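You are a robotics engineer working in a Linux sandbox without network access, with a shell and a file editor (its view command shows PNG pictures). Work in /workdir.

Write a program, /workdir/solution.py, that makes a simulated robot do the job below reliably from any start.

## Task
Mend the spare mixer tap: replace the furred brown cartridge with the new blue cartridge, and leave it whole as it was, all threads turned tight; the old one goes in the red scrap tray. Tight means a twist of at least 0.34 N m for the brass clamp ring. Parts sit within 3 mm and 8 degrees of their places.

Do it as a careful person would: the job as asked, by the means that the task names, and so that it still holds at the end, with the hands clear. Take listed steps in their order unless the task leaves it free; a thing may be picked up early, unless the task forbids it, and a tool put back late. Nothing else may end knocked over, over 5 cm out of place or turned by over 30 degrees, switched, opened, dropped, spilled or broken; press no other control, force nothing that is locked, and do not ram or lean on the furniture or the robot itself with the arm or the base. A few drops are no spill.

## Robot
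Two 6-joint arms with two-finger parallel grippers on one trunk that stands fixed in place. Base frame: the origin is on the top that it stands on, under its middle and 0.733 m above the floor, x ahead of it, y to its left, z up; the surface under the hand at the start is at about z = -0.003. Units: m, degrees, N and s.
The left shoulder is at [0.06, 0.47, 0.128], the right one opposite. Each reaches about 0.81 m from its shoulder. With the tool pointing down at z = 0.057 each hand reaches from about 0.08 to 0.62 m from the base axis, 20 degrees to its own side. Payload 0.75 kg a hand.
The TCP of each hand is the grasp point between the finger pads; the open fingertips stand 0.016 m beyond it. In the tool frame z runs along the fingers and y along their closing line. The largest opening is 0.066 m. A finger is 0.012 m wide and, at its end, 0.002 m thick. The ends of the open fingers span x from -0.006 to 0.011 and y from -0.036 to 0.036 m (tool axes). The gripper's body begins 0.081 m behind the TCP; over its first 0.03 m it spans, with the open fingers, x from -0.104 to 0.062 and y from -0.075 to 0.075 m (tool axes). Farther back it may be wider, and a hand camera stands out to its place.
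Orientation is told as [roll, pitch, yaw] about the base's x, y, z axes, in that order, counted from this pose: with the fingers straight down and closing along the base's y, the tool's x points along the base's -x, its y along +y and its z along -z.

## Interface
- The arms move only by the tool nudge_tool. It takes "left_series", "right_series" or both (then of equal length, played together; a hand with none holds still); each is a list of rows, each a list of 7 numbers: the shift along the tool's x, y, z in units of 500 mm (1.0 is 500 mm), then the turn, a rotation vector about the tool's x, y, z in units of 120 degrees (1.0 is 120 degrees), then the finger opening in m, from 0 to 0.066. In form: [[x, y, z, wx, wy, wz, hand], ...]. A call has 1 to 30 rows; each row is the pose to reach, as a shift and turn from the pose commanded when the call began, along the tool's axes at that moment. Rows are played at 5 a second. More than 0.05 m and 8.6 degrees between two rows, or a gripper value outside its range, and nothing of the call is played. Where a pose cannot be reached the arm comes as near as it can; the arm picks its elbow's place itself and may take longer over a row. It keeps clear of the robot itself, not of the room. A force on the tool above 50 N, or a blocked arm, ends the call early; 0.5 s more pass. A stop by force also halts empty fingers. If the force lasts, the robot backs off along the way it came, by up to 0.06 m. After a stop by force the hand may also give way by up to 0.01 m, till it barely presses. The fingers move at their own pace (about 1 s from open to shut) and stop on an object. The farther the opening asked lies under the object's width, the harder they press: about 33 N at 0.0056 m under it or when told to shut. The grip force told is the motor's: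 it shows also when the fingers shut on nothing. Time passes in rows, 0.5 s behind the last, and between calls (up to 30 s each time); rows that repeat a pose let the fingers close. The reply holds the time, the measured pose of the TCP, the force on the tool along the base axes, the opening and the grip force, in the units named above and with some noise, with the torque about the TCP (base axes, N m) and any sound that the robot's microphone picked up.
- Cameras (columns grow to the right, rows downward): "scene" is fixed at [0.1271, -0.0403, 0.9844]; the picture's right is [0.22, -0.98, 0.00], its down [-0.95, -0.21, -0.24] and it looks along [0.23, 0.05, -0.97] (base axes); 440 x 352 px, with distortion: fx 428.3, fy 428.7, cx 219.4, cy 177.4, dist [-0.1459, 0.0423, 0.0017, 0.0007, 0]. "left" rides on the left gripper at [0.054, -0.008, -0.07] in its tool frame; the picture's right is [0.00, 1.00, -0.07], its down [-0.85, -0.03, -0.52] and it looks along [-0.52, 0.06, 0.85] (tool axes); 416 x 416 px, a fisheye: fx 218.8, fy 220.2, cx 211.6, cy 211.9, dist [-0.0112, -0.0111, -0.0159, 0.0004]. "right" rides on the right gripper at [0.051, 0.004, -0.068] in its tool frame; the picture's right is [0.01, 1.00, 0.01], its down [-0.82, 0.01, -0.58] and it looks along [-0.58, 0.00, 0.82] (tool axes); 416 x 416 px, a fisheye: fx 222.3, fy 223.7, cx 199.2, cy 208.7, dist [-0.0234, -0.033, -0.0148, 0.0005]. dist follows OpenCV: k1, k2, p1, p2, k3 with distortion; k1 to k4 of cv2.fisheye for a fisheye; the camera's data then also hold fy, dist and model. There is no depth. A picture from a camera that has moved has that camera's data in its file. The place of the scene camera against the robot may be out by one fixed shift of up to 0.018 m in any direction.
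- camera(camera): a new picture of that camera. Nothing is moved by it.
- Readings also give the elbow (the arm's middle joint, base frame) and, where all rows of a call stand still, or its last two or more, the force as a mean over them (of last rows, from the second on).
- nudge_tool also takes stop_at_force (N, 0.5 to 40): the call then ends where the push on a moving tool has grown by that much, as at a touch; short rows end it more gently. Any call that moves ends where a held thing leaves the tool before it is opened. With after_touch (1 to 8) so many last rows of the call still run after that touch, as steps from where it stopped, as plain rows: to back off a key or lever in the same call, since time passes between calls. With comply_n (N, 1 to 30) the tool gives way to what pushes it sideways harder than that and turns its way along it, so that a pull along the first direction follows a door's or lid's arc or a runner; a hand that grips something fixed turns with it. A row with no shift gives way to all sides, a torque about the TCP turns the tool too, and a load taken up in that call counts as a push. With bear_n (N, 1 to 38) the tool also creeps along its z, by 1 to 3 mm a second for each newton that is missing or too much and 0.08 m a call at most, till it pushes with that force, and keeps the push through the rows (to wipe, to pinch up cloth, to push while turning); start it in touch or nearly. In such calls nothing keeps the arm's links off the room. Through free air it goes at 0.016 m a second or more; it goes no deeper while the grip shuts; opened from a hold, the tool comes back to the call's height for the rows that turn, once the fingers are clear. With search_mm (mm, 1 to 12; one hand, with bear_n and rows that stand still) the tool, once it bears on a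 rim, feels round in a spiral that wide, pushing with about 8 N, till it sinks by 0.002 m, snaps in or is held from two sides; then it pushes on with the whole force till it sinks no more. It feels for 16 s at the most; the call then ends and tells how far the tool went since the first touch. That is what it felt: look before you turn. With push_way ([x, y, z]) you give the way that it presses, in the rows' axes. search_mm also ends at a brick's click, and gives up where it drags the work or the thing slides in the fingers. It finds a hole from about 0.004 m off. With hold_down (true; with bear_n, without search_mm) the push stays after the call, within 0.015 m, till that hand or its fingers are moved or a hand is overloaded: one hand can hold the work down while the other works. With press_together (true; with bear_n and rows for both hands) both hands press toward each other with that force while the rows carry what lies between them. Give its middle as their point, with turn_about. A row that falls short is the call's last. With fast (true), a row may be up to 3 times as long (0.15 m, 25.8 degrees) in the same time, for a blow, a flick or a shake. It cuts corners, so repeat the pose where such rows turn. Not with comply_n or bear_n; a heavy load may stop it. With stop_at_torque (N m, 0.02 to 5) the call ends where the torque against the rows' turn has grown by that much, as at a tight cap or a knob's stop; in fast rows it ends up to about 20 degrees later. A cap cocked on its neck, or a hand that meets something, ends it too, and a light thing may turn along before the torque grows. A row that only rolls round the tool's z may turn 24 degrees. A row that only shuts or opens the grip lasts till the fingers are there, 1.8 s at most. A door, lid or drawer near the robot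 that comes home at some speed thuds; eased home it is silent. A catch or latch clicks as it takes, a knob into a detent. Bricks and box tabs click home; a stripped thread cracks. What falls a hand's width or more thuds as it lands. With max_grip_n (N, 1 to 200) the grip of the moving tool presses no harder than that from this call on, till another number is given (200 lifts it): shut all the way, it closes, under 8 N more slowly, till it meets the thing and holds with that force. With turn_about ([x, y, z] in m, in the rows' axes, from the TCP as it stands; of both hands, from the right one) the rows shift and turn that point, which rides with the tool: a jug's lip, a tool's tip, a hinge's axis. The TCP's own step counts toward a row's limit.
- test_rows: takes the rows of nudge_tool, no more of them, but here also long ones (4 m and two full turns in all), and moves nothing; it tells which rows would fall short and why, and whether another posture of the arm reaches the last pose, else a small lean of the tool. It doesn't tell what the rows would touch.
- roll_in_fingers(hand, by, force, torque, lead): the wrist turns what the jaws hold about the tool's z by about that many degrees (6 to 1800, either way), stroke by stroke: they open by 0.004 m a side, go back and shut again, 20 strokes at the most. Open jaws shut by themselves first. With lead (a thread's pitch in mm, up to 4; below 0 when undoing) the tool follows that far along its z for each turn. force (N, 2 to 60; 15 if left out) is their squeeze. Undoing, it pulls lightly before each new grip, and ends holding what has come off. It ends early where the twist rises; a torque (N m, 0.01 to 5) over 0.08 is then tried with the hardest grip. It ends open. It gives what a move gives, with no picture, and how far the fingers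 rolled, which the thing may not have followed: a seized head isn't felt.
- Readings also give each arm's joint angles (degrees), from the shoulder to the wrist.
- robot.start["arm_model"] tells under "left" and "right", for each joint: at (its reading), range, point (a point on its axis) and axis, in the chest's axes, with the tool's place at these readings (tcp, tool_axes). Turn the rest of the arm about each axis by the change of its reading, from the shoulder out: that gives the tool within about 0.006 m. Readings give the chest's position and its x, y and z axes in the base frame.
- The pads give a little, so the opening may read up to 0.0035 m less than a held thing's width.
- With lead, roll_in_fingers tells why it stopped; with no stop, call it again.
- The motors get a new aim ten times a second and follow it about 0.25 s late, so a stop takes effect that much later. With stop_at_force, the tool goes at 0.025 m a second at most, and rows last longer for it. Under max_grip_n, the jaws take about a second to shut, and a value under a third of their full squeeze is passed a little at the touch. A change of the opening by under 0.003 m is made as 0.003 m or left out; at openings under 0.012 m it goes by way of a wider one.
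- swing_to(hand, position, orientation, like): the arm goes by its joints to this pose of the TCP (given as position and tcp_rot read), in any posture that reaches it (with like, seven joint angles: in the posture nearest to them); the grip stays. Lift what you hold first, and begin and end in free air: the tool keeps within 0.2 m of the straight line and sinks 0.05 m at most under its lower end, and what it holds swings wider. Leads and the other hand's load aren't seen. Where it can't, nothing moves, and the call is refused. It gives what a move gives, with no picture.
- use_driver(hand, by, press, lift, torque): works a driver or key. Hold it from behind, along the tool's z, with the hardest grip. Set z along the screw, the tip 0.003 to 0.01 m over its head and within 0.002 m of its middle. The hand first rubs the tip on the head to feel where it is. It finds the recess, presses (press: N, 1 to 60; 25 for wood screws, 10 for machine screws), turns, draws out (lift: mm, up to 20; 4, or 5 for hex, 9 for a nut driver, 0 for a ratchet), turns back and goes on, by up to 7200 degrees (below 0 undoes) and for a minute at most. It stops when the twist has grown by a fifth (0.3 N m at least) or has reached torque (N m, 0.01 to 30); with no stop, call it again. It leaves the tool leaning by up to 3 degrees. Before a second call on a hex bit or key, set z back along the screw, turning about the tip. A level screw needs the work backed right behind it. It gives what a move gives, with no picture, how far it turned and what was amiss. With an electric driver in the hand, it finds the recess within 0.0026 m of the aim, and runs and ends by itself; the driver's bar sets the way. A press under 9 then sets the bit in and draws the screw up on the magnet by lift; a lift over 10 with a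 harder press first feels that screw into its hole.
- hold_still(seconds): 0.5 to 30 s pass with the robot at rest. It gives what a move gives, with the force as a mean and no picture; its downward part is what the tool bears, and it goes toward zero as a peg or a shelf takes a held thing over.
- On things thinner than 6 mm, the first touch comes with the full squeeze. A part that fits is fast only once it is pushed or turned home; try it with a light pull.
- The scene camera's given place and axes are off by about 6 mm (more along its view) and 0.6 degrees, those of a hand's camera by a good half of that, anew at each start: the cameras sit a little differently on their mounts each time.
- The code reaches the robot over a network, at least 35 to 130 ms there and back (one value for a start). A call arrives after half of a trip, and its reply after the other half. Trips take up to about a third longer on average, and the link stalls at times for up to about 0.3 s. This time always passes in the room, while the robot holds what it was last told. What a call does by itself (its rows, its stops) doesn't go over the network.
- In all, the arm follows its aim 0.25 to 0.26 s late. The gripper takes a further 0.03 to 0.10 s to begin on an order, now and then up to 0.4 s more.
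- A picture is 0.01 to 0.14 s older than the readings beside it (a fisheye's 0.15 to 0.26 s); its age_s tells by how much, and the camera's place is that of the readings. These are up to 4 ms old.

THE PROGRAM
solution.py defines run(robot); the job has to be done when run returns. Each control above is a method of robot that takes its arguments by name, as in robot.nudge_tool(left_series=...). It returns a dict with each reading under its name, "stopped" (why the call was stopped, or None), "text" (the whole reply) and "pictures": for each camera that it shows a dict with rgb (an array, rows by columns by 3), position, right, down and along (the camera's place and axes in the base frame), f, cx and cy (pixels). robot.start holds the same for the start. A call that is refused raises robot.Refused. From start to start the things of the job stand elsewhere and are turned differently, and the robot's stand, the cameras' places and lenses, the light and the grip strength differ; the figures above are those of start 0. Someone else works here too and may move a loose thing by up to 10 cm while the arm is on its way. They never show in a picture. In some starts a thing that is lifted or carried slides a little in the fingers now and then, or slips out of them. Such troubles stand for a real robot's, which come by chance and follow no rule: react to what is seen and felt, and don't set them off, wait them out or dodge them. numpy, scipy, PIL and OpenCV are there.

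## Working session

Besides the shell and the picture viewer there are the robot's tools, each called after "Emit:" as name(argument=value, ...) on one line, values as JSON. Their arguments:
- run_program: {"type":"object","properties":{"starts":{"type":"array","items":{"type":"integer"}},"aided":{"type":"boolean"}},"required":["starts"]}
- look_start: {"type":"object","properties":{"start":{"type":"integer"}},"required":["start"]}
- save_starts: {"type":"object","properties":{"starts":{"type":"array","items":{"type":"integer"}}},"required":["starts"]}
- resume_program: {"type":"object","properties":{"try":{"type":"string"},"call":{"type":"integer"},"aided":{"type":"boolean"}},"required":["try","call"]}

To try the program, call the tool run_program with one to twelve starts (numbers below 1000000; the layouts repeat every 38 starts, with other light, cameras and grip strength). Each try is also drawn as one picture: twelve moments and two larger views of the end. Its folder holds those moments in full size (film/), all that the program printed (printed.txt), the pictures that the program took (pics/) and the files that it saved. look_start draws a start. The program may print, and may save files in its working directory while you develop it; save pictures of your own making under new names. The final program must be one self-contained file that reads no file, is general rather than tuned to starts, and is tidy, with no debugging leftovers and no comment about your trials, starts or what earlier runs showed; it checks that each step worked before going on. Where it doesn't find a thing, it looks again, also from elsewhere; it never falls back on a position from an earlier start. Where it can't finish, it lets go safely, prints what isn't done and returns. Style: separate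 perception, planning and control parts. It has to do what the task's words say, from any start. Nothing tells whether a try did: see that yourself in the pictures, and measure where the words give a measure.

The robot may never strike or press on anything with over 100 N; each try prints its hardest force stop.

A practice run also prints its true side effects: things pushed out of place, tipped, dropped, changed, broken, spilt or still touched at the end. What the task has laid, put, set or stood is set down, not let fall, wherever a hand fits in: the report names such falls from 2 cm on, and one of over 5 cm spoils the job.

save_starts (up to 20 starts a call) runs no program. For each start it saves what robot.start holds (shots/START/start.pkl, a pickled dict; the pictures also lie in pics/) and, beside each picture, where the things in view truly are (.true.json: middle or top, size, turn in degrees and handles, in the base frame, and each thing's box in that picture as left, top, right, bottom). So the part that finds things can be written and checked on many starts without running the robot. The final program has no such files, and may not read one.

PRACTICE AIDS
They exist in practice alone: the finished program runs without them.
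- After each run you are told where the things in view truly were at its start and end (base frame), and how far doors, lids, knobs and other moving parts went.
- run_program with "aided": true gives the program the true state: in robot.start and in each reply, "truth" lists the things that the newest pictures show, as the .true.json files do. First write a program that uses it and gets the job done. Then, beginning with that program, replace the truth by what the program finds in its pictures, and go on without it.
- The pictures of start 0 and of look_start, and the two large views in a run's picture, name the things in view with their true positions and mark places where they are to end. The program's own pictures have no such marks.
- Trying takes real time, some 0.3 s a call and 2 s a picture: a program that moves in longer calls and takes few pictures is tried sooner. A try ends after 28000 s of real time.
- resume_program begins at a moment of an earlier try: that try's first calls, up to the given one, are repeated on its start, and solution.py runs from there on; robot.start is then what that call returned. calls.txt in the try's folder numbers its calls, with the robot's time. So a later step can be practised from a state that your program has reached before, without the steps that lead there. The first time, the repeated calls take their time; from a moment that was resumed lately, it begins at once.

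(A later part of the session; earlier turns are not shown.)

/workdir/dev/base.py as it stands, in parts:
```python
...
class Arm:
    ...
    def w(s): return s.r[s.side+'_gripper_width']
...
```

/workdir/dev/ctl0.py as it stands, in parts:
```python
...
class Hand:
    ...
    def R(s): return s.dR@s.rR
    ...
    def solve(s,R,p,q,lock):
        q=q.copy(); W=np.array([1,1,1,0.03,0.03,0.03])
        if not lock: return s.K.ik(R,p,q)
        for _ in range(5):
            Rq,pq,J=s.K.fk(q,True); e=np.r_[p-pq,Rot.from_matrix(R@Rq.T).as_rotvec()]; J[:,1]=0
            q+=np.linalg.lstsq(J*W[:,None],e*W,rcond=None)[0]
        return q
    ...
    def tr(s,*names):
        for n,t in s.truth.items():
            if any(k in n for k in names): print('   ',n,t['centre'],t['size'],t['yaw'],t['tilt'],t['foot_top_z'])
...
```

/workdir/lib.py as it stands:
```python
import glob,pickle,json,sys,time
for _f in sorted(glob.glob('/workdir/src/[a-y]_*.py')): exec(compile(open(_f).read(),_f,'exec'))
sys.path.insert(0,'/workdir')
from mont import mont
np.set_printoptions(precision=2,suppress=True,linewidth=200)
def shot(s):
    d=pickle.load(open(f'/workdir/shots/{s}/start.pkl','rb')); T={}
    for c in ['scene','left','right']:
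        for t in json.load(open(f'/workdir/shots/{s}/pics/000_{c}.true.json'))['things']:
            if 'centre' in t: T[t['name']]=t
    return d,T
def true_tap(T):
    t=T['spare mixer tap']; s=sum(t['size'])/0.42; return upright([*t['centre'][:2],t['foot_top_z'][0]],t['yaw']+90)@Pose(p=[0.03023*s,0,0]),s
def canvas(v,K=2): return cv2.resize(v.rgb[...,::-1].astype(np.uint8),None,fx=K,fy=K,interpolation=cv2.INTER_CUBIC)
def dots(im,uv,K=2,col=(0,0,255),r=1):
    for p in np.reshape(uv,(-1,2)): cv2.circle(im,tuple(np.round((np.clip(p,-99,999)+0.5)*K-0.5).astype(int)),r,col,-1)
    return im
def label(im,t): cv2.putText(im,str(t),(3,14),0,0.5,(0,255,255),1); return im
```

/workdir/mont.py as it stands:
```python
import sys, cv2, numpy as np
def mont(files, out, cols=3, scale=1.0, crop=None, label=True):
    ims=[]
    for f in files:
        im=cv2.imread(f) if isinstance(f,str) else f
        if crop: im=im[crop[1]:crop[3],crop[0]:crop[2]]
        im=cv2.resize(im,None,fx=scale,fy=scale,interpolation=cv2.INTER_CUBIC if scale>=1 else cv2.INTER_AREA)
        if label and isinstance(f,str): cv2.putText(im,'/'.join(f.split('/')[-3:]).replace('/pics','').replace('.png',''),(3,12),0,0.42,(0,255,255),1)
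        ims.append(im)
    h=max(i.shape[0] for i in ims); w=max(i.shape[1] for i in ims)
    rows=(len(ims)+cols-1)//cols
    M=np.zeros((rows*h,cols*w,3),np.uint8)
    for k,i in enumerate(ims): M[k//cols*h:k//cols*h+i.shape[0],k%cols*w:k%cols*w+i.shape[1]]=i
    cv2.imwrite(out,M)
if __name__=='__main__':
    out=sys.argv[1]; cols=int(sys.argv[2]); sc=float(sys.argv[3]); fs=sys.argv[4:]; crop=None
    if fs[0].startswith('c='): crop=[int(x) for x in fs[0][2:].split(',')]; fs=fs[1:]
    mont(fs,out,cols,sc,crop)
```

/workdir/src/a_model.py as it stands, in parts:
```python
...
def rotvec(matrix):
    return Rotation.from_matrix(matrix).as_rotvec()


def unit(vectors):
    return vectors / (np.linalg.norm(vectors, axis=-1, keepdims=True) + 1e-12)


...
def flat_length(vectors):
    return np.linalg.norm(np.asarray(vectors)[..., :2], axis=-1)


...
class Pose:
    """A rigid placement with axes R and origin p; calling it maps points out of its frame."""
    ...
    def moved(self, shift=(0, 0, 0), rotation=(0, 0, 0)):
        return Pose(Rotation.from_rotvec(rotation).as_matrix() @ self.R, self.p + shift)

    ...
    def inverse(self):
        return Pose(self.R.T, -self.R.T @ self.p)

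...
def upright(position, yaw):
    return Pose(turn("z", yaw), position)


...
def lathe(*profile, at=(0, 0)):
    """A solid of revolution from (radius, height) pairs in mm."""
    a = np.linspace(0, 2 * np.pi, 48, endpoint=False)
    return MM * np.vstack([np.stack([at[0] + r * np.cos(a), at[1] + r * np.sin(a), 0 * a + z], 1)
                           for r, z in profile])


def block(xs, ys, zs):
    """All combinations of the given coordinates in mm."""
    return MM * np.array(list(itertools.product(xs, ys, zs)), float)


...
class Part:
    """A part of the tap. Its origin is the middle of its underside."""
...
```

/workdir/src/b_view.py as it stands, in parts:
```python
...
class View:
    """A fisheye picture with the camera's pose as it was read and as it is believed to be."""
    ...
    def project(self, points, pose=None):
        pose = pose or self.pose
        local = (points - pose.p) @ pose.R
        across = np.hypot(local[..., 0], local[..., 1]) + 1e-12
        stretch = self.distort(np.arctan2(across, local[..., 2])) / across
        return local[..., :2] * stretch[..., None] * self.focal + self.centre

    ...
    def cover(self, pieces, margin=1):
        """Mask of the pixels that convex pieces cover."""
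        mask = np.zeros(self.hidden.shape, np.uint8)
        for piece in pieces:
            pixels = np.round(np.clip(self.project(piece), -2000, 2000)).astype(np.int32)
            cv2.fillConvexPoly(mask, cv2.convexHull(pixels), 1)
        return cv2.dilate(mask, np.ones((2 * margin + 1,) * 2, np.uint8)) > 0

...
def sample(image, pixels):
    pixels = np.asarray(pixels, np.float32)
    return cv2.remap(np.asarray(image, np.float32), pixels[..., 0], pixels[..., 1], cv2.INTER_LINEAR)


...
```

View /workdir/v/b.png

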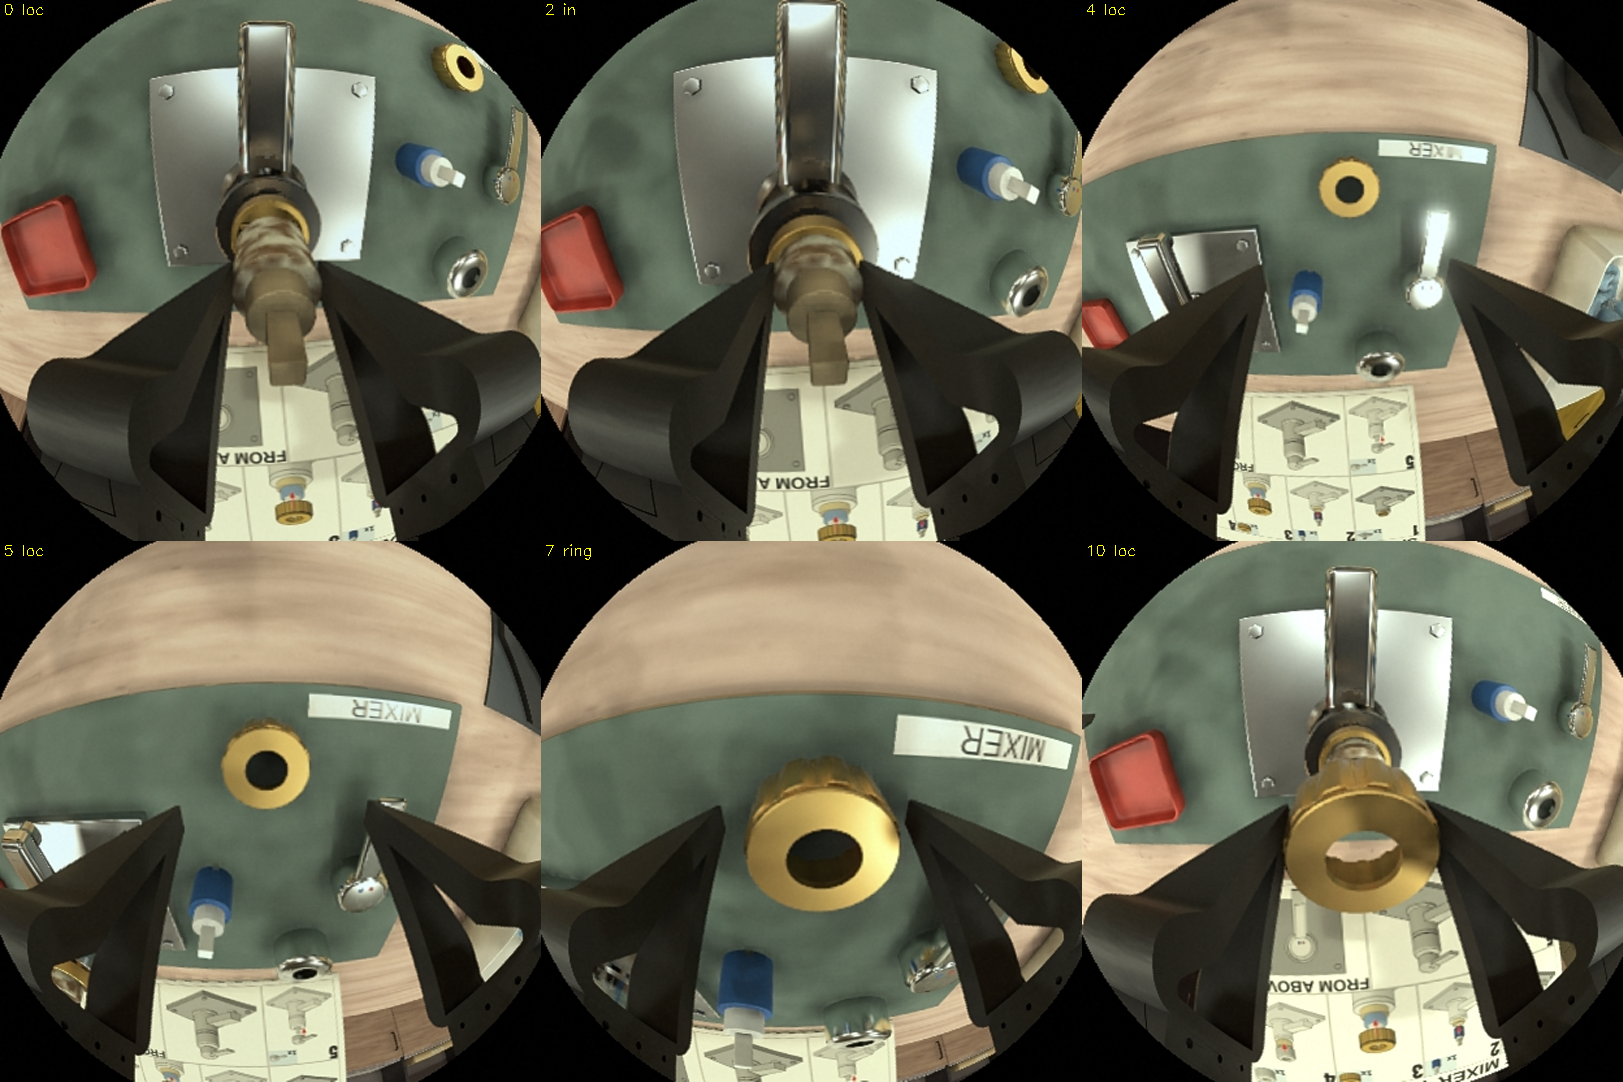

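View /workdir/v/a.png

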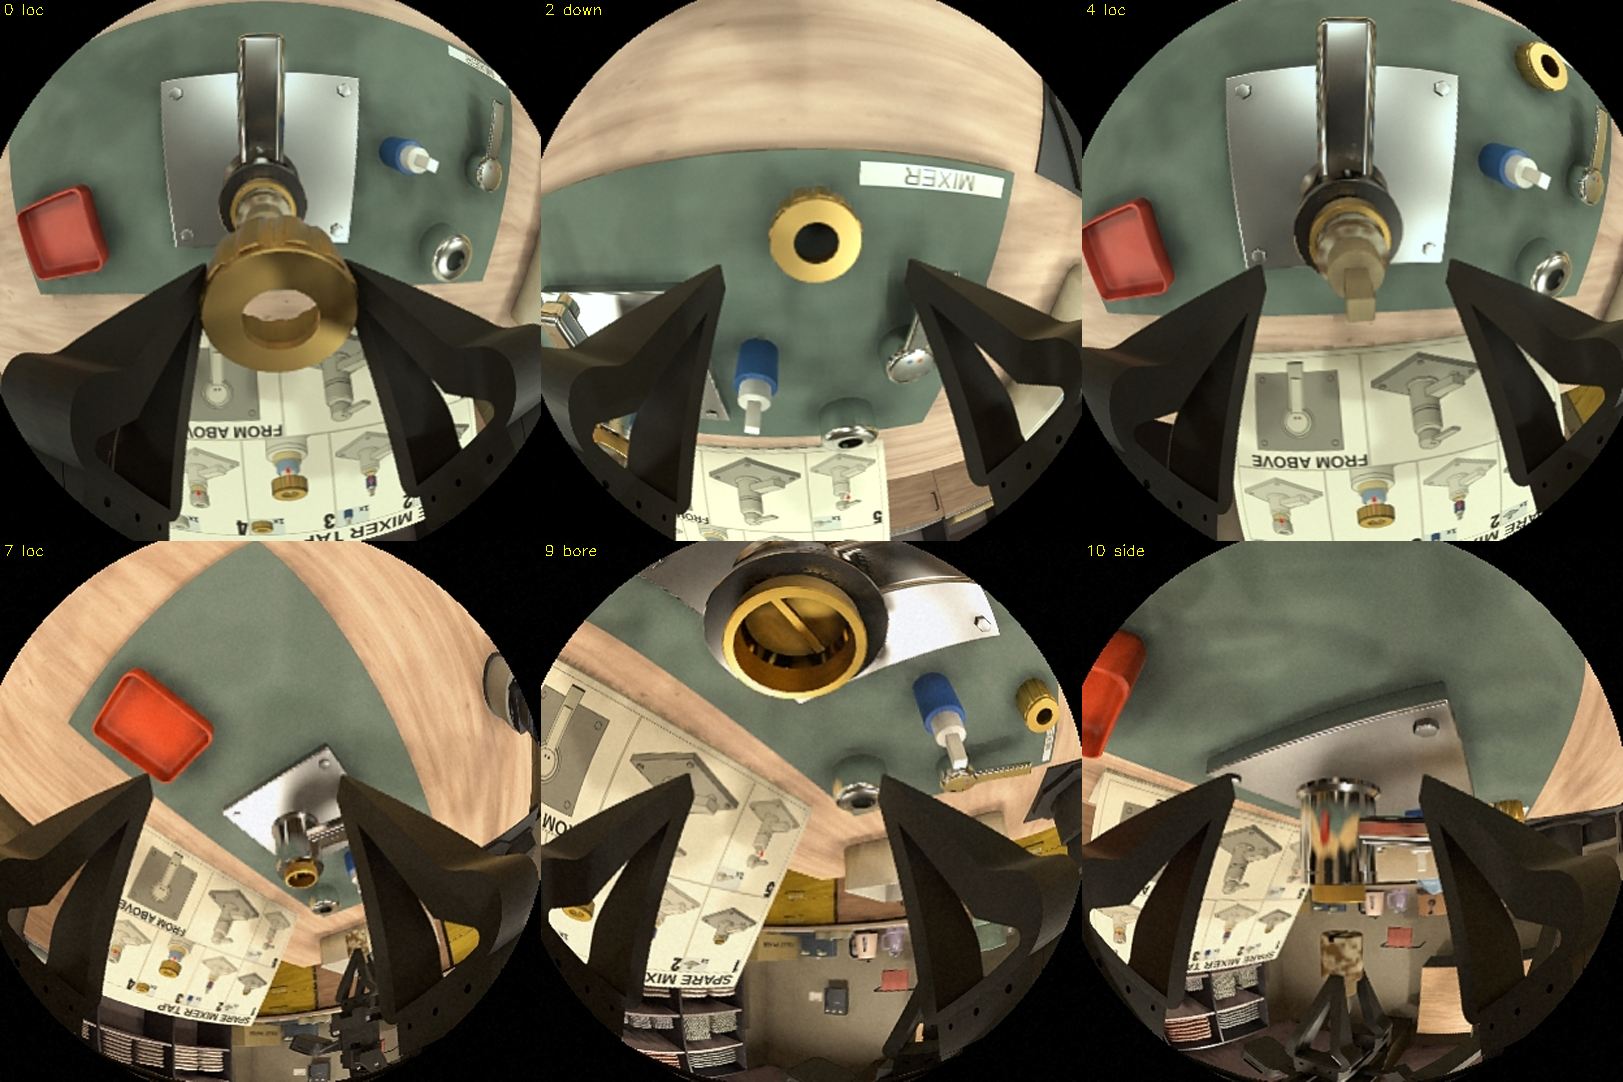

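```bash
cd /workdir && cat > src/d_parts.py <<'EOF'


# ======================================================================================
# Perception: loose and held parts
# ======================================================================================

def edge_field(view):
    """Per pixel, the edge's normal at twice its angle; the length is near 1 on a clear edge."""
    smooth = cv2.GaussianBlur(np.sqrt(view.rgb + 10), (0, 0), 0.8)
    gradient = cv2.Scharr(smooth, -1, 1, 0) / 32 + 1j * cv2.Scharr(smooth, -1, 0, 1) / 32
    doubled = (gradient ** 2).sum(-1)
    strength = np.sqrt(np.abs(doubled)).astype(np.float32) + 1e-6
    doubled /= strength * (cv2.dilate(strength, np.ones((5, 5))) + 0.25)
    return np.stack([doubled.real, doubled.imag], -1).astype(np.float32)


def outline(view, part, scale, pose):
    """The visible points of a part's outline, and their normals as edge_field gives them."""
    shapes = [pose(shape * scale) for shape in part.pieces + part.marks]
    spacing = np.clip(0.25 / np.linalg.norm(pose.p - view.pose.p), 1.2, 3)
    points, normals = [], []
    for k, shape in enumerate(shapes):
        pixels = view.project(shape)
        corners = cv2.convexHull(pixels.astype(np.float32), returnPoints=False)[:, 0]
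        corners = np.r_[corners, corners[0]]
        run = np.r_[0, np.cumsum(flat_length(np.diff(pixels[corners], axis=0)))]
        here, ahead = (np.stack([np.interp(np.arange(0, run[-1] - 0.5, spacing) + step, run, values)
                                 for values in shape[corners].T], 1) for step in (0, 0.5))
        pixels = view.project(here)
        doubled = -(unit(view.project(ahead) - pixels) @ [1, 1j]) ** 2
        in_front = view.cover(shapes[k + 1:len(part.pieces)], 0)
        visible = sample(~(view.hidden | in_front), pixels[None])[0] > 0.99
        points.append(here[visible])
        normals.append(np.stack([doubled.real, doubled.imag], 1)[visible])
    return np.vstack(points), np.vstack(normals)


def evolve(score, spread, size=80, rounds=30):
    """Differential evolution: the change with the highest score, sought about this widely."""
    chance = np.random.default_rng(0)
    crowd = chance.normal(size=(15 * size, len(spread))) * spread * chance.uniform(0.2, 1.3, (15 * size, 1))
    scores = score(crowd)
    crowd, scores = crowd[np.argsort(scores)[-size:]], np.sort(scores)[-size:]
    for _ in range(rounds):
        leaders = crowd[chance.choice(np.argsort(scores)[-size // 5:], size)]
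        steps = leaders - crowd + chance.permutation(crowd) - chance.permutation(crowd)
        trials = crowd + chance.uniform(0.1, 0.9, (size, 1)) * steps
        results = score(trials)
        crowd[results > scores] = trials[results > scores]
        scores = np.maximum(scores, results)
    return crowd[np.argmax(scores)]


def fit_outline(view, part, scale, pose, doubt, frame=None):
    """Move a part's pose to where its outline shows; returns it with the share of outline seen.

    The doubt gives the likely shifts (mm) and turns (degrees) along and about the axes of `frame`.
    """
    frame = frame or pose
    doubt = np.r_[MM * np.array(doubt[:3]), np.radians(doubt[3:])] + 1e-9
    edges, total = edge_field(view), np.zeros(6)
    for blur, share in ((1.2, 1), (0.1, 0.3)):
        points, normals = outline(view, part, scale, pose)
        if len(points) < 25:
            return pose, 0.0
        points, blurred = frame.inverse(points), cv2.GaussianBlur(edges, (0, 0), blur)

        def seen(changes):
            turned = points @ Rotation.from_rotvec(-changes[:, 3:]).as_matrix()
            pixels = view.project(turned + changes[:, None, :3], frame.inverse @ view.pose)
            return (sample(blurred, pixels) * normals).sum(-1).mean(-1)

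        change = evolve(lambda x: seen(x) - 0.004 * (((total + x) / doubt) ** 2).sum(1), share * doubt)
        total += change
        pose = frame @ Pose().moved(change[:3], change[3:]) @ frame.inverse @ pose
    return pose, seen(change[None])[0]
EOF
cat >> lib.py <<'EOF'
_logs={}
def logged(run,i):
    if run not in _logs: _logs[run]=pickle.load(open(f'/workdir/runs/{run:03d}_start0/log.pkl','rb'))
    e=_logs[run][i]; v=View(e['pic']); tool=Pose(*e['tool']); v.pose=tool@Pose(*e['cam']); return v,tool,e
def overlay(v,part,sc,pose,size=400,txt='',pad=12):
    uv=v.project(np.vstack([pose(p*sc) for p in part.pieces])); c=(uv.min(0)+uv.max(0))/2; h=(uv.max(0)-uv.min(0)).max()/2+pad; K=size/2/h
    im=cv2.warpAffine(v.rgb[...,::-1].astype(np.uint8),np.array([[K,0,size/2-K*c[0]],[0,K,size/2-K*c[1]]]),(size,size),flags=cv2.INTER_CUBIC)
    for p in v.project(outline(v,part,sc,pose)[0]): cv2.circle(im,tuple(np.round((p-c)*K+size/2).astype(int)),1,(255,0,255),-1)
    return label(im,txt)
EOF
cat > t2.py <<'EOF'
from lib import *
SC=1.0245; ims=[]
def tp(e,key,part):
    t=[t for n,t in e['truth'].items() if key in n][0]
    P=upright([*t['centre'][:2],t['foot_top_z'][0]],t['yaw']+90)
    if part is LEVER: P=P@Pose(p=[0.0321,0,0])
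    return P,t
for run,i,key,part,held in [(22,2,'cover',COVER,0),(22,3,'cover',COVER,1),(22,19,'lever',LEVER,0),(22,23,'lever',LEVER,1),(15,5,'ring',RING,0),(15,10,'ring',RING,1),(22,2,'new',NEW,0),(15,0,'brown',OLD,1),(15,5,'new',NEW,0),(10,4,'brown',OLD,0),(10,9,'new',NEW,0),(22,19,'new',NEW,0)]:
    v,tool,e=logged(run,i); P,t=tp(e,key,part); t0=time.time()
    Q,s=fit_outline(v,part,SC,P,(2,2,1,1,1,40 if part in(OLD,NEW) else 3)); print(key,t['size'],t['yaw'],(Q.p-P.p)*1000,round(Q.yaw),round(s,2),round(time.time()-t0,2))
    ims.append(overlay(v,part,SC,Q,txt=f'{run} {i}'))
mont(ims,'v/a.png',4)
EOF
python t2.py
```

```text
cover [0.055, 0.055, 0.036] -83.0 [ 1.57  1.46 -0.36] 7 0.46 0.17
cover [0.055, 0.055, 0.036] -84.0 [ 0.12 -0.13 -1.24] 5 0.49 0.15
lever [0.043, 0.107, 0.032] -85.0 [ 2.51 -2.42 -0.37] 6 0.28 0.19
lever [0.043, 0.107, 0.032] -88.0 [ 0.3   4.12 -0.76] 1 0.31 0.22
ring [0.048, 0.048, 0.024] 40.0 [-0.35  1.27 -3.29] 130 0.67 0.14
ring [0.048, 0.048, 0.024] 40.0 [ 0.23  0.65 -2.01] 131 0.5 0.14
new [0.031, 0.031, 0.069] -8.0 [ 1.02  2.2  -1.21] 65 0.48 0.11
brown [0.031, 0.031, 0.069] -85.0 [-0.19 -0.69 -2.24] 8 0.4 0.14
new [0.031, 0.031, 0.069] -8.0 [ 0.45  0.68 -1.14] 80 0.55 0.11
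brown [0.031, 0.031, 0.069] -85.0 [-2.   -0.05 -0.31] 24 0.28 0.13
new [0.031, 0.031, 0.069] -8.0 [-2.78 -2.75 -0.93] 95 0.58 0.11
new [0.031, 0.031, 0.069] -8.0 [-1.11  1.28 -1.51] 78 0.47 0.12
```

View /workdir/v/a.png

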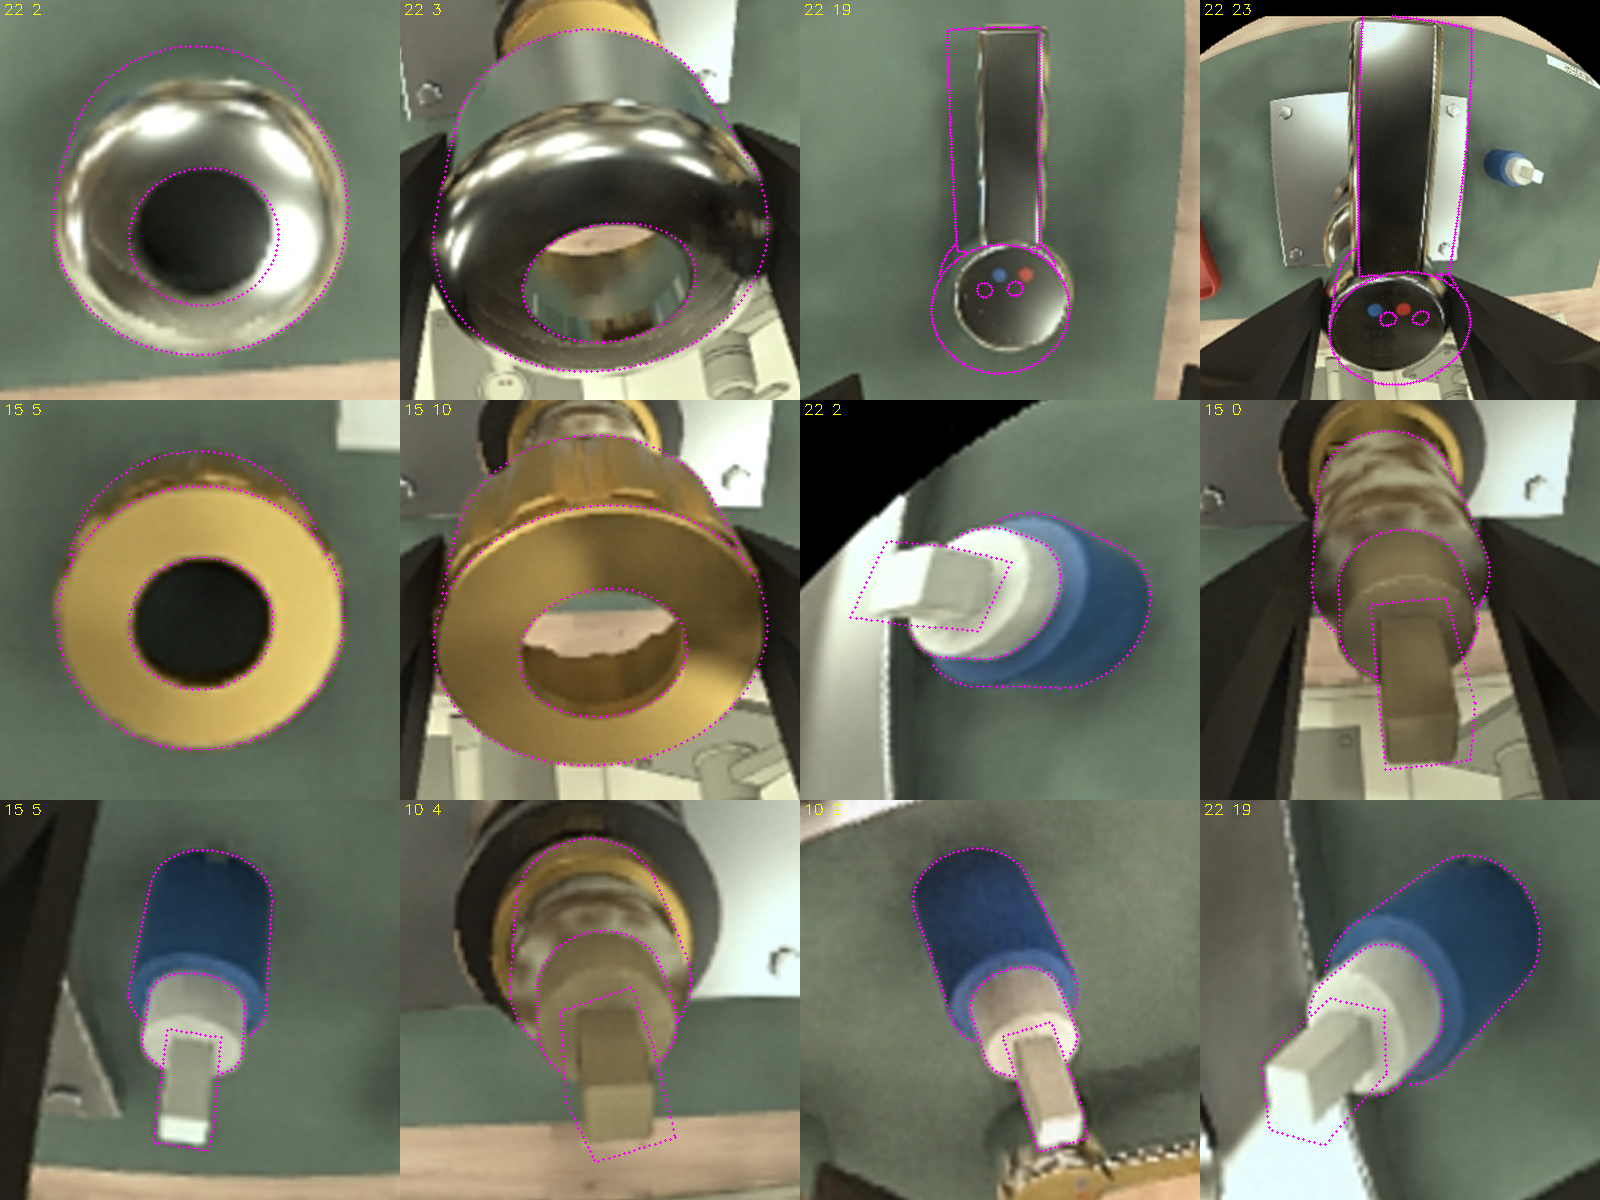

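```bash
cd /workdir && cat > shp.py <<'EOF'
from lib import *
def match(v,part,sc,pose,reach):
    E=edge_field(v); shapes=[pose(s*sc) for s in part.pieces+part.marks]; out=[]
    for k,sh in enumerate(shapes):
        uv=v.project(sh); c=cv2.convexHull(uv.astype(np.float32),returnPoints=False)[:,0]; c=np.r_[c,c[0]]
        run=np.r_[0,np.cumsum(flat_length(np.diff(uv[c],axis=0)))]; at=np.arange(0.3,run[-1]-0.5,1.5); j=np.searchsorted(run,at)-1; f=((at-run[j])/(run[j+1]-run[j]))[:,None]
        a,b=c[j],c[j+1]; P=sh[a]*(1-f)+sh[b]*f; p=v.project(P); t=unit(v.project(P+1e-3*(sh[b]-sh[a]))-p); n=t[:,::-1]*[1,-1]; d=(n@[1,1j])**2
        vis=sample(~(v.hidden|v.cover(shapes[k+1:len(part.pieces)],1)),p[None])[0]>0.99
        st=np.arange(-reach,reach+.01,0.1); L=(p[:,None]+st[None,:,None]*n[:,None]).astype(np.float32); r=(cv2.remap(E,L[...,0],L[...,1],cv2.INTER_CUBIC)*np.stack([d.real,d.imag],1)[:,None]).sum(-1)
        i=(r-0.15*(st/reach)**2).argmax(1); ok=vis&(r.max(1)>0.4)&(i>0)&(i<len(st)-1)
        out.append((a[ok],b[ok],f[ok],n[ok],(p+st[i,None]*n)[ok]))
    return out
def shape_fit(make,x0,sig,data,reaches=(4,3,2,2,1.5)):
    """data: list of (view,scale,pose,doubt6)"""
    x0=np.array(x0,float); n=len(x0); X=np.r_[x0,np.zeros(6*len(data))]
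    def pose(i,X): c=X[n+6*i:n+6*i+6]; return data[i][2].moved(c[:3]*MM,np.radians(c[3:]))
    for i,(v,sc,P,d) in enumerate(data):
        Q,_=fit_outline(v,make(x0),sc,P,d); X[n+6*i:n+6*i+6]=np.r_[(Q.p-P.p)/MM,np.degrees(rotvec(Q.R@P.R.T))]
    S=np.r_[np.broadcast_to(sig,n),np.concatenate([d[3] for d in data])]; X0=np.r_[x0,np.zeros(6*len(data))]
    for reach in reaches:
        M=[match(v,make(X[:n]),sc,pose(i,X),reach) for i,(v,sc,P,d) in enumerate(data)]
        def res(i,X):
            part=make(X[:n]); P=pose(i,X); v,sc=data[i][:2]
            return np.concatenate([((v.project(P(sc*(s[a]*(1-f)+s[b]*f)))-e)*nn).sum(1) for s,(a,b,f,nn,e) in zip(part.pieces+part.marks,M[i])])
        for it in range(3):
            H=np.diag(S**-2.); g=(X-X0)/S**2; R=[]
            for i in range(len(data)):
                idx=np.r_[:n,n+6*i:n+6*i+6]; r=res(i,X); J=np.array([(res(i,X+1e-3*np.eye(len(X))[k])-r)/1e-3 for k in idx]).T; w=0.7/(1+(r/0.5)**2)
                H[np.ix_(idx,idx)]+=J.T*w@J; g[idx]+=J.T*w@r; R+=list(r)
            X-=np.linalg.solve(H,g)
    print('shape',X[:n],'mad',np.median(np.abs(R))); D=X[n:].reshape(-1,6); print('pose mean',D.mean(0),'sd',D.std(0))
    return X[:n],[pose(i,X) for i in range(len(data))]
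mk=lambda p,m=[]: Part('',p,0,0,0,0,0,m)
cart=lambda x: mk([lathe((x[0],0),(x[0],x[1])),lathe((x[2],x[1]),(x[2],x[3])),block((-x[4],x[4]),(-x[5],x[5]),(x[3],x[6]))])
ring=lambda x: mk([lathe((x[0],0),(x[0],x[1])),lathe((x[2],x[3]))],[lathe((x[4],x[3]))])
cover=lambda x: mk([lathe((x[0],0),(x[0],x[1])),lathe((x[0],x[1]),(x[2],27),(x[3],31),(x[4],33.5),(14,35.5))],[lathe((x[5],x[6]))])
lever=lambda x: mk([lathe((x[0],0),(x[1],14),(x[2],x[3])),np.vstack([block([-15],(-x[4],x[4]),(x[5]-4,x[5])),block([x[6]],(-x[7],x[7]),(x[8]-4,x[8]))]),lathe((x[2],x[3]))],[lathe((x[9],x[10]),at=(x[11],y)) for y in(-x[12],x[12])])
EOF
cat > t2.py <<'EOF'
from shp import *
SC=1.0245; ims=[]
def D(key,L):
    o=[]
    for run,i in L:
        v,tool,e=logged(run,i); t=[t for n,t in e['truth'].items() if key in n][0]
        P=upright([*t['centre'][:2],t['foot_top_z'][0]],t['yaw']+90)
        if key=='lever': P=P@Pose(p=[0.0321,0,0])
        o.append((v,SC,P,(1,1,0.6,1,1,2)))
    return o
for make,x0,sig,data in [
 (cart,[15,34,10.5,46,4.5,4.5,67],[0.1,2,1,2,1,1,0.3],D('new',[(22,2),(15,5),(22,19),(22,1),(15,4),(15,0),(10,4)])+D('brown',[(15,1),(12,4),(12,6),(15,0)])),
 (ring,[23,21,22.5,23,11],[0.3,2,1,0.3,1],D('ring',[(15,5),(15,4),(15,9),(17,0),(17,2),(10,0),(10,4),(15,10)])),
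 (cover,[27,22,26,23,19,12,35],[0.1,3,1,2,2,1,1],D('cover',[(22,2),(22,1),(15,4),(22,4),(22,5),(22,8),(21,0),(21,2),(10,4),(22,3)])),
 (lever,[21,20,17.5,27,8,25,-83.7,9,30,1.9,28,-7,4],[0.2,1,1,2,1,3,0.5,1,1,1,2,2,1],D('lever',[(22,19),(22,18),(22,2),(21,19),(21,23),(23,0),(23,2),(15,4),(22,23)]))]:
    x,P=shape_fit(make,x0,sig,data)
    for i in (0,2,-1): ims.append(overlay(data[i][0],make(x),SC,P[i]))
mont(ims,'v/a.png',4)
EOF
python t2.py
```

```text
shape [14.81 32.94 10.37 45.9   4.05  4.43 66.4 ] mad 0.1970205580822288
pose mean [ 0.18  0.43 -0.3  -0.36 -0.11 -0.13] sd [0.91 1.13 0.49 0.58 0.51 0.44]
shape [23.19 20.81 22.26 22.69 10.94] mad 0.25459532580475597
pose mean [-0.71  0.66 -0.03 -0.13 -0.33 -0.19] sd [1.11 1.09 0.62 0.25 0.3  0.23]
shape [26.95 19.39 27.19 25.84 19.   12.   35.44] mad 0.2414192068172148
pose mean [ 0.35  0.21 -0.01 -0.1  -0.07 -0.07] sd [0.81 0.57 0.77 0.33 0.61 0.12]
shape [ 20.71  20.64  17.59  26.28   7.99  26.72 -83.06   8.63  30.12   2.04  26.85  -7.05   3.9 ] mad 0.33702736752199264
pose mean [-0.22  0.42 -0.01  0.   -0.34  0.25] sd [1.43 0.74 0.95 0.61 0.88 1.19]
```

View /workdir/v/a.png

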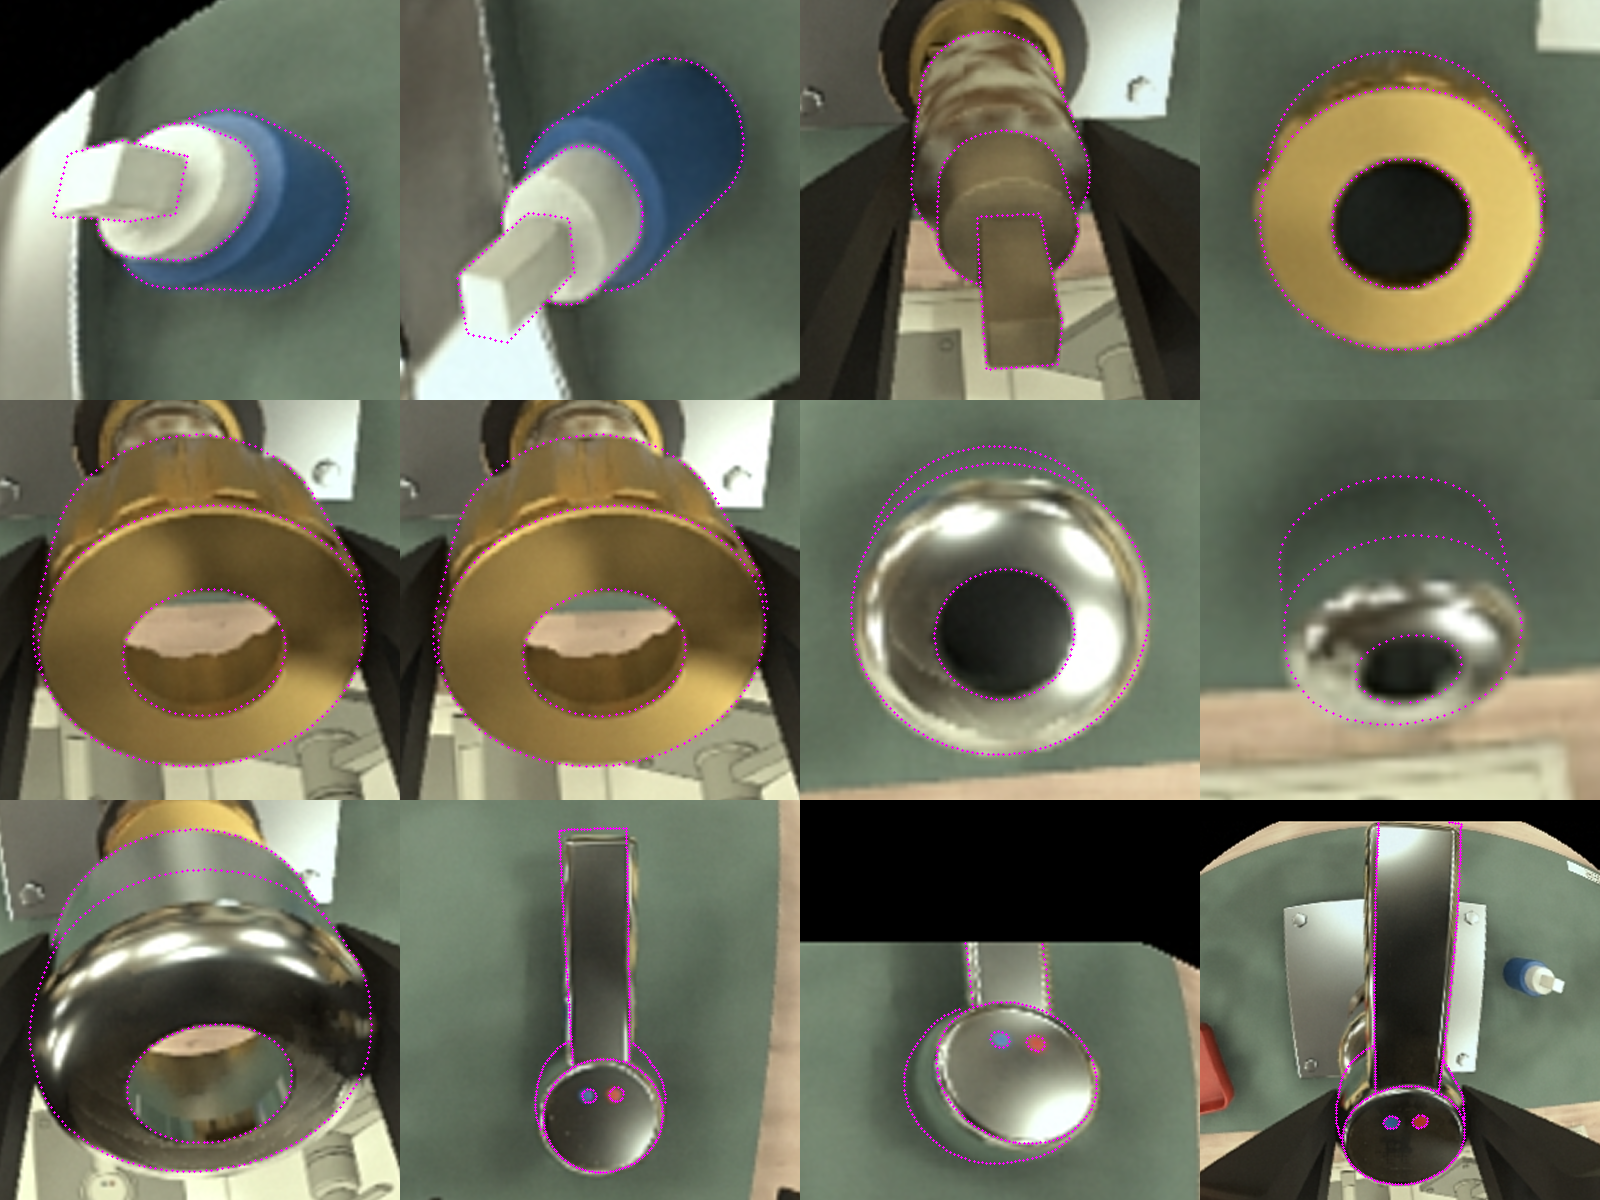

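```bash
cd /workdir && python - <<'EOF'
from lib import *
for s in range(38):
    d,T=shot(s); print(T['tap lever']['yaw']-T['spare mixer tap']['yaw'],end=' ')
print()
d,T=shot(0); print(d['arm_model']); print(d.keys()); print({k:v for k,v in d['pictures']['left'].items() if k!='rgb'})
names={}
for s in range(38):
    d,T=shot(s)
    for n,t in T.items(): names.setdefault(n,[]).append(t['foot_top_z'][1])
print({n:(len(v),max(v)) for n,v in names.items()})
for s in range(38):
    d,T=shot(s); print(s,d['left_position'],d['left_tcp_rot'],d['right_position'],d['right_tcp_rot']) if s%4==0 else 0
EOF
python mont.py v/a.png 4 0.9 $(for s in 1 3 7 11 12 13 15 16 19 22 24 30; do echo shots/$s/pics/000_scene.png; done)
```

```text
0.0 0.0 0.0 0.0 0.0 0.0 0.0 0.0 0.0 0.0 0.0 0.0 0.0 0.0 0.0 0.0 0.0 0.0 0.0 0.0 0.0 0.0 0.0 0.0 0.0 0.0 0.0 0.0 0.0 0.0 0.0 0.0 0.0 0.0 0.0 0.0 0.0 0.0 
{'left': {'at': [49.69, 5.78, 0.01, 69.42, 0.0, 105.62, 49.53], 'range': [[-175.0, 175.0], [-104.0, 70.0], [0.0, 0.0], [2.0, 178.0], [-175.0, 175.0], [-105.0, 126.0], [-175.0, 175.0]], 'point': [[0.06, 0.47, -0.048], [0.06, 0.47, 0.0], [0.06, 0.47, 0.0], [0.1179, 0.4018, 0.2925], [0.243, 0.2543, 0.3436], [0.3055, 0.1806, 0.3692], [0.3045, 0.1818, 0.2644]], 'axis': [[0.0, 0.0, -1.0], [0.7625, 0.6469, 0.0], [0.0, 0.0, 0.0], [0.7625, 0.6469, 0.0], [-0.6255, 0.7372, -0.2555], [0.7626, 0.6469, -0.0001], [0.0093, -0.0108, 0.9999]], 'slides': [False, False, False, False, False, False, False], 'tcp': [0.3037, 0.1828, 0.1694], 'tool_axes': [[-1.0, 0.0019, 0.0085], [0.002, 0.9999, 0.0108], [-0.0085, 0.0108, -0.9999]]}, 'right': {'at': [60.43, 21.11, 0.0, 47.32, -0.01, 112.47, 60.44], 'range': [[-175.0, 175.0], [-104.0, 70.0], [0.0, 0.0], [2.0, 178.0], [-175.0, 175.0], [-105.0, 126.0], [-175.0, 175.0]], 'point':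 [[0.06, -0.47, -0.048], [0.06, -0.47, 0.0], [0.06, -0.47, 0.0], [0.1407, -0.3277, 0.2584], [0.2325, -0.1659, 0.332], [0.2784, -0.085, 0.3687], [0.2776, -0.0865, 0.264]], 'axis': [[0.0, 0.0, 1.0], [-0.8698, 0.4934, 0.0], [0.0, 0.0, 0.0], [-0.8698, 0.4934, 0.0], [0.4589, 0.8089, 0.3676], [-0.8697, 0.4935, -0.0002], [-0.0076, -0.0137, -0.9999]], 'slides': [False, False, False, False, False, False, False], 'tcp': [0.277, -0.0878, 0.169], 'tool_axes': [[-1.0, 0.001, 0.0068], [0.0009, 0.9999, -0.0138], [-0.0068, -0.0137, -0.9999]]}}
dict_keys(['stopped', 'text', 'time', 'left_position', 'left_tcp_rot', 'left_contact_force', 'left_ft_torque', 'left_gripper_width', 'left_grip_force', 'left_joint angles', 'left_elbow', 'right_position', 'right_tcp_rot', 'right_contact_force', 'right_ft_torque', 'right_gripper_width', 'right_grip_force', 'right_joint angles', 'right_elbow', 'chest position', 'chest axes', 'pictures', 'arm_model'])
{'position': array([0.25, 0.17, 0.37]), 'right': array([0.  , 1.  , 0.08]), 'down': array([ 0.86, -0.04,  0.51]), 'along': array([ 0.51,  0.07, -0.86]), 'f': 218.8, 'cx': 211.6, 'cy': 211.9, 'fy': 220.2, 'dist': array([-0.01, -0.01, -0.02,  0.  ]), 'model': 'fisheye', 'age_s': 0.181}Traceback (most recent call last):
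  File "<stdin>", line 9, in <module>
KeyError: 'foot_top_z'
```

View /workdir/v/a.png

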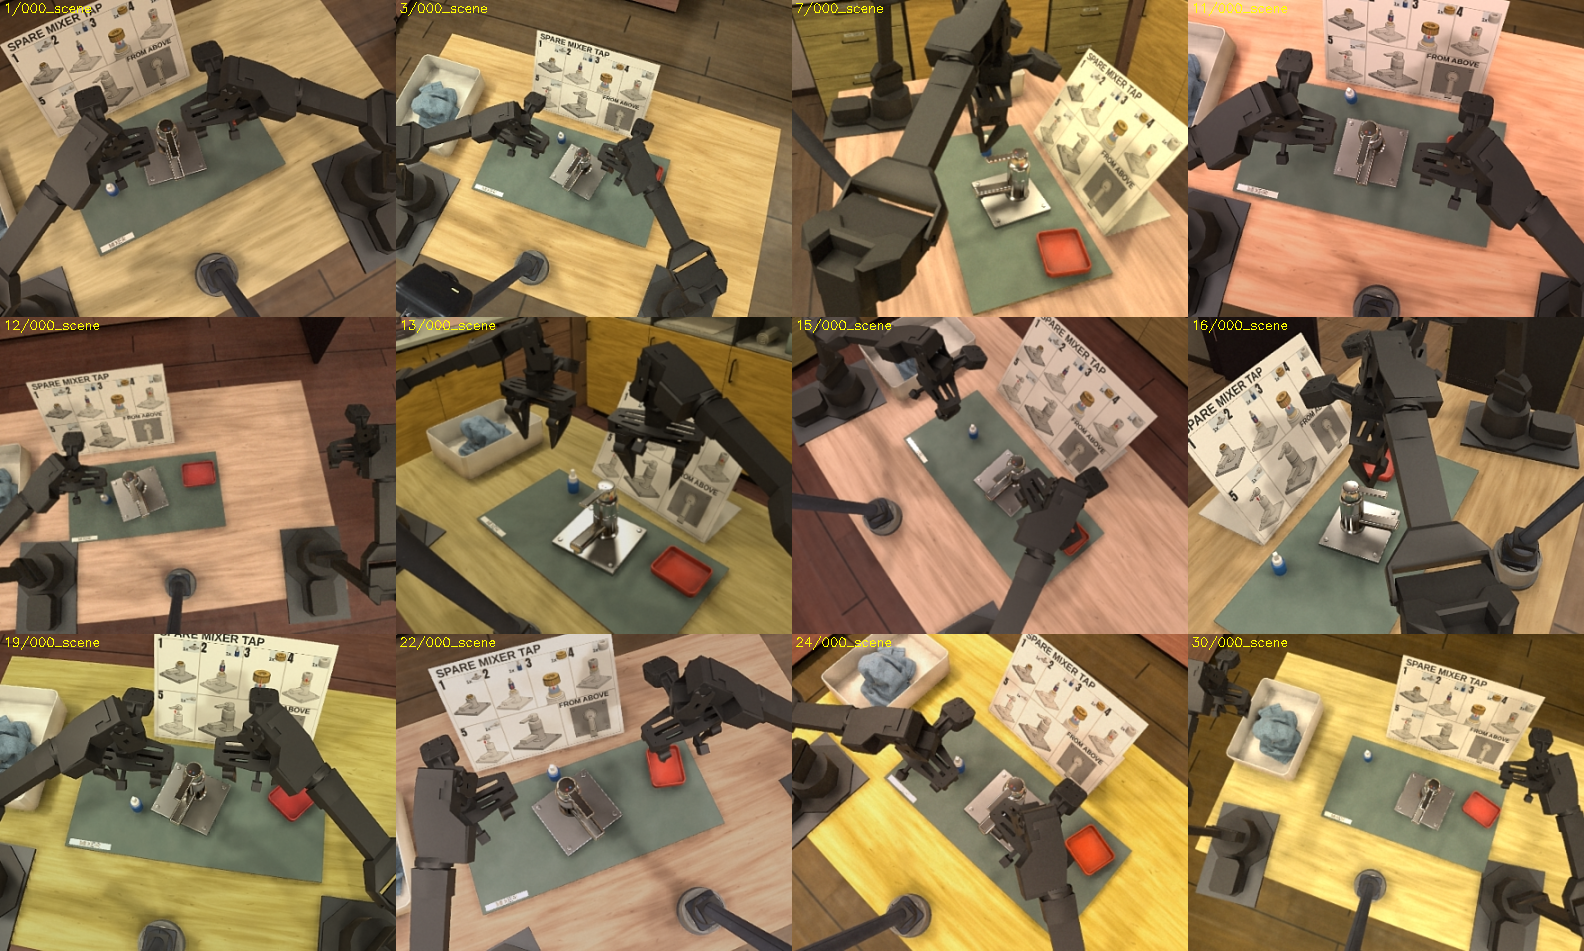

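```bash
cd /workdir && python - <<'EOF'
from lib import *
names={}
for s in range(38):
    d,T=shot(s)
    for n,t in T.items(): names.setdefault(n,[]).append(t['centre'][2]+t['size'][-1]/2)
print({n:(len(v),round(max(v),3)) for n,v in names.items()})
for s in range(38):
    d,T=shot(s); tap,sc=true_tap(T); b=T['mixer work board']; B=upright(b['centre'],b['yaw']+90); l=T.get('mixer tap leaflet'); n=T.get('new blue cartridge'); tr=T.get('red scrap tray')
    L=upright(l['centre'],l['yaw']+90)
    print(s,np.array(d['left_position']),np.array(d['right_position']),round(d['left_tcp_rot'][2]),round(d['right_tcp_rot'][2]),'board yaw',B.yaw.round(),'half',np.array(b['size'][:2])/2,'leaf foot',B.inverse(L([[-l['size'][1]/2,y*l['size'][0]/2,0] for y in(-1,1)]))[:,:2].ravel(),'new',n and B.inverse(n['centre'])[:2],'tray',tr and B.inverse(tr['centre'])[:2])
EOF
python mont.py v/a.png 3 1.5 shots/13/pics/000_scene.png shots/7/pics/000_scene.png; ls runs/023_start0 runs/023_start0/film
```

```text
runs/023_start0:
calls.txt
film
film.png
log.pkl
pics
printed.txt
solution.py
state.pkl

runs/023_start0/film:
00_668s.png
01_703s.png
02_740s.png
03_780s.png
04_821s.png
05_864s.png
06_864s.png
07_910s.png
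08_958s.png
09_1009s.png
10_1063s.png
11_1077s.pngTraceback (most recent call last):
  File "<stdin>", line 5, in <module>
KeyError: 'size'
```

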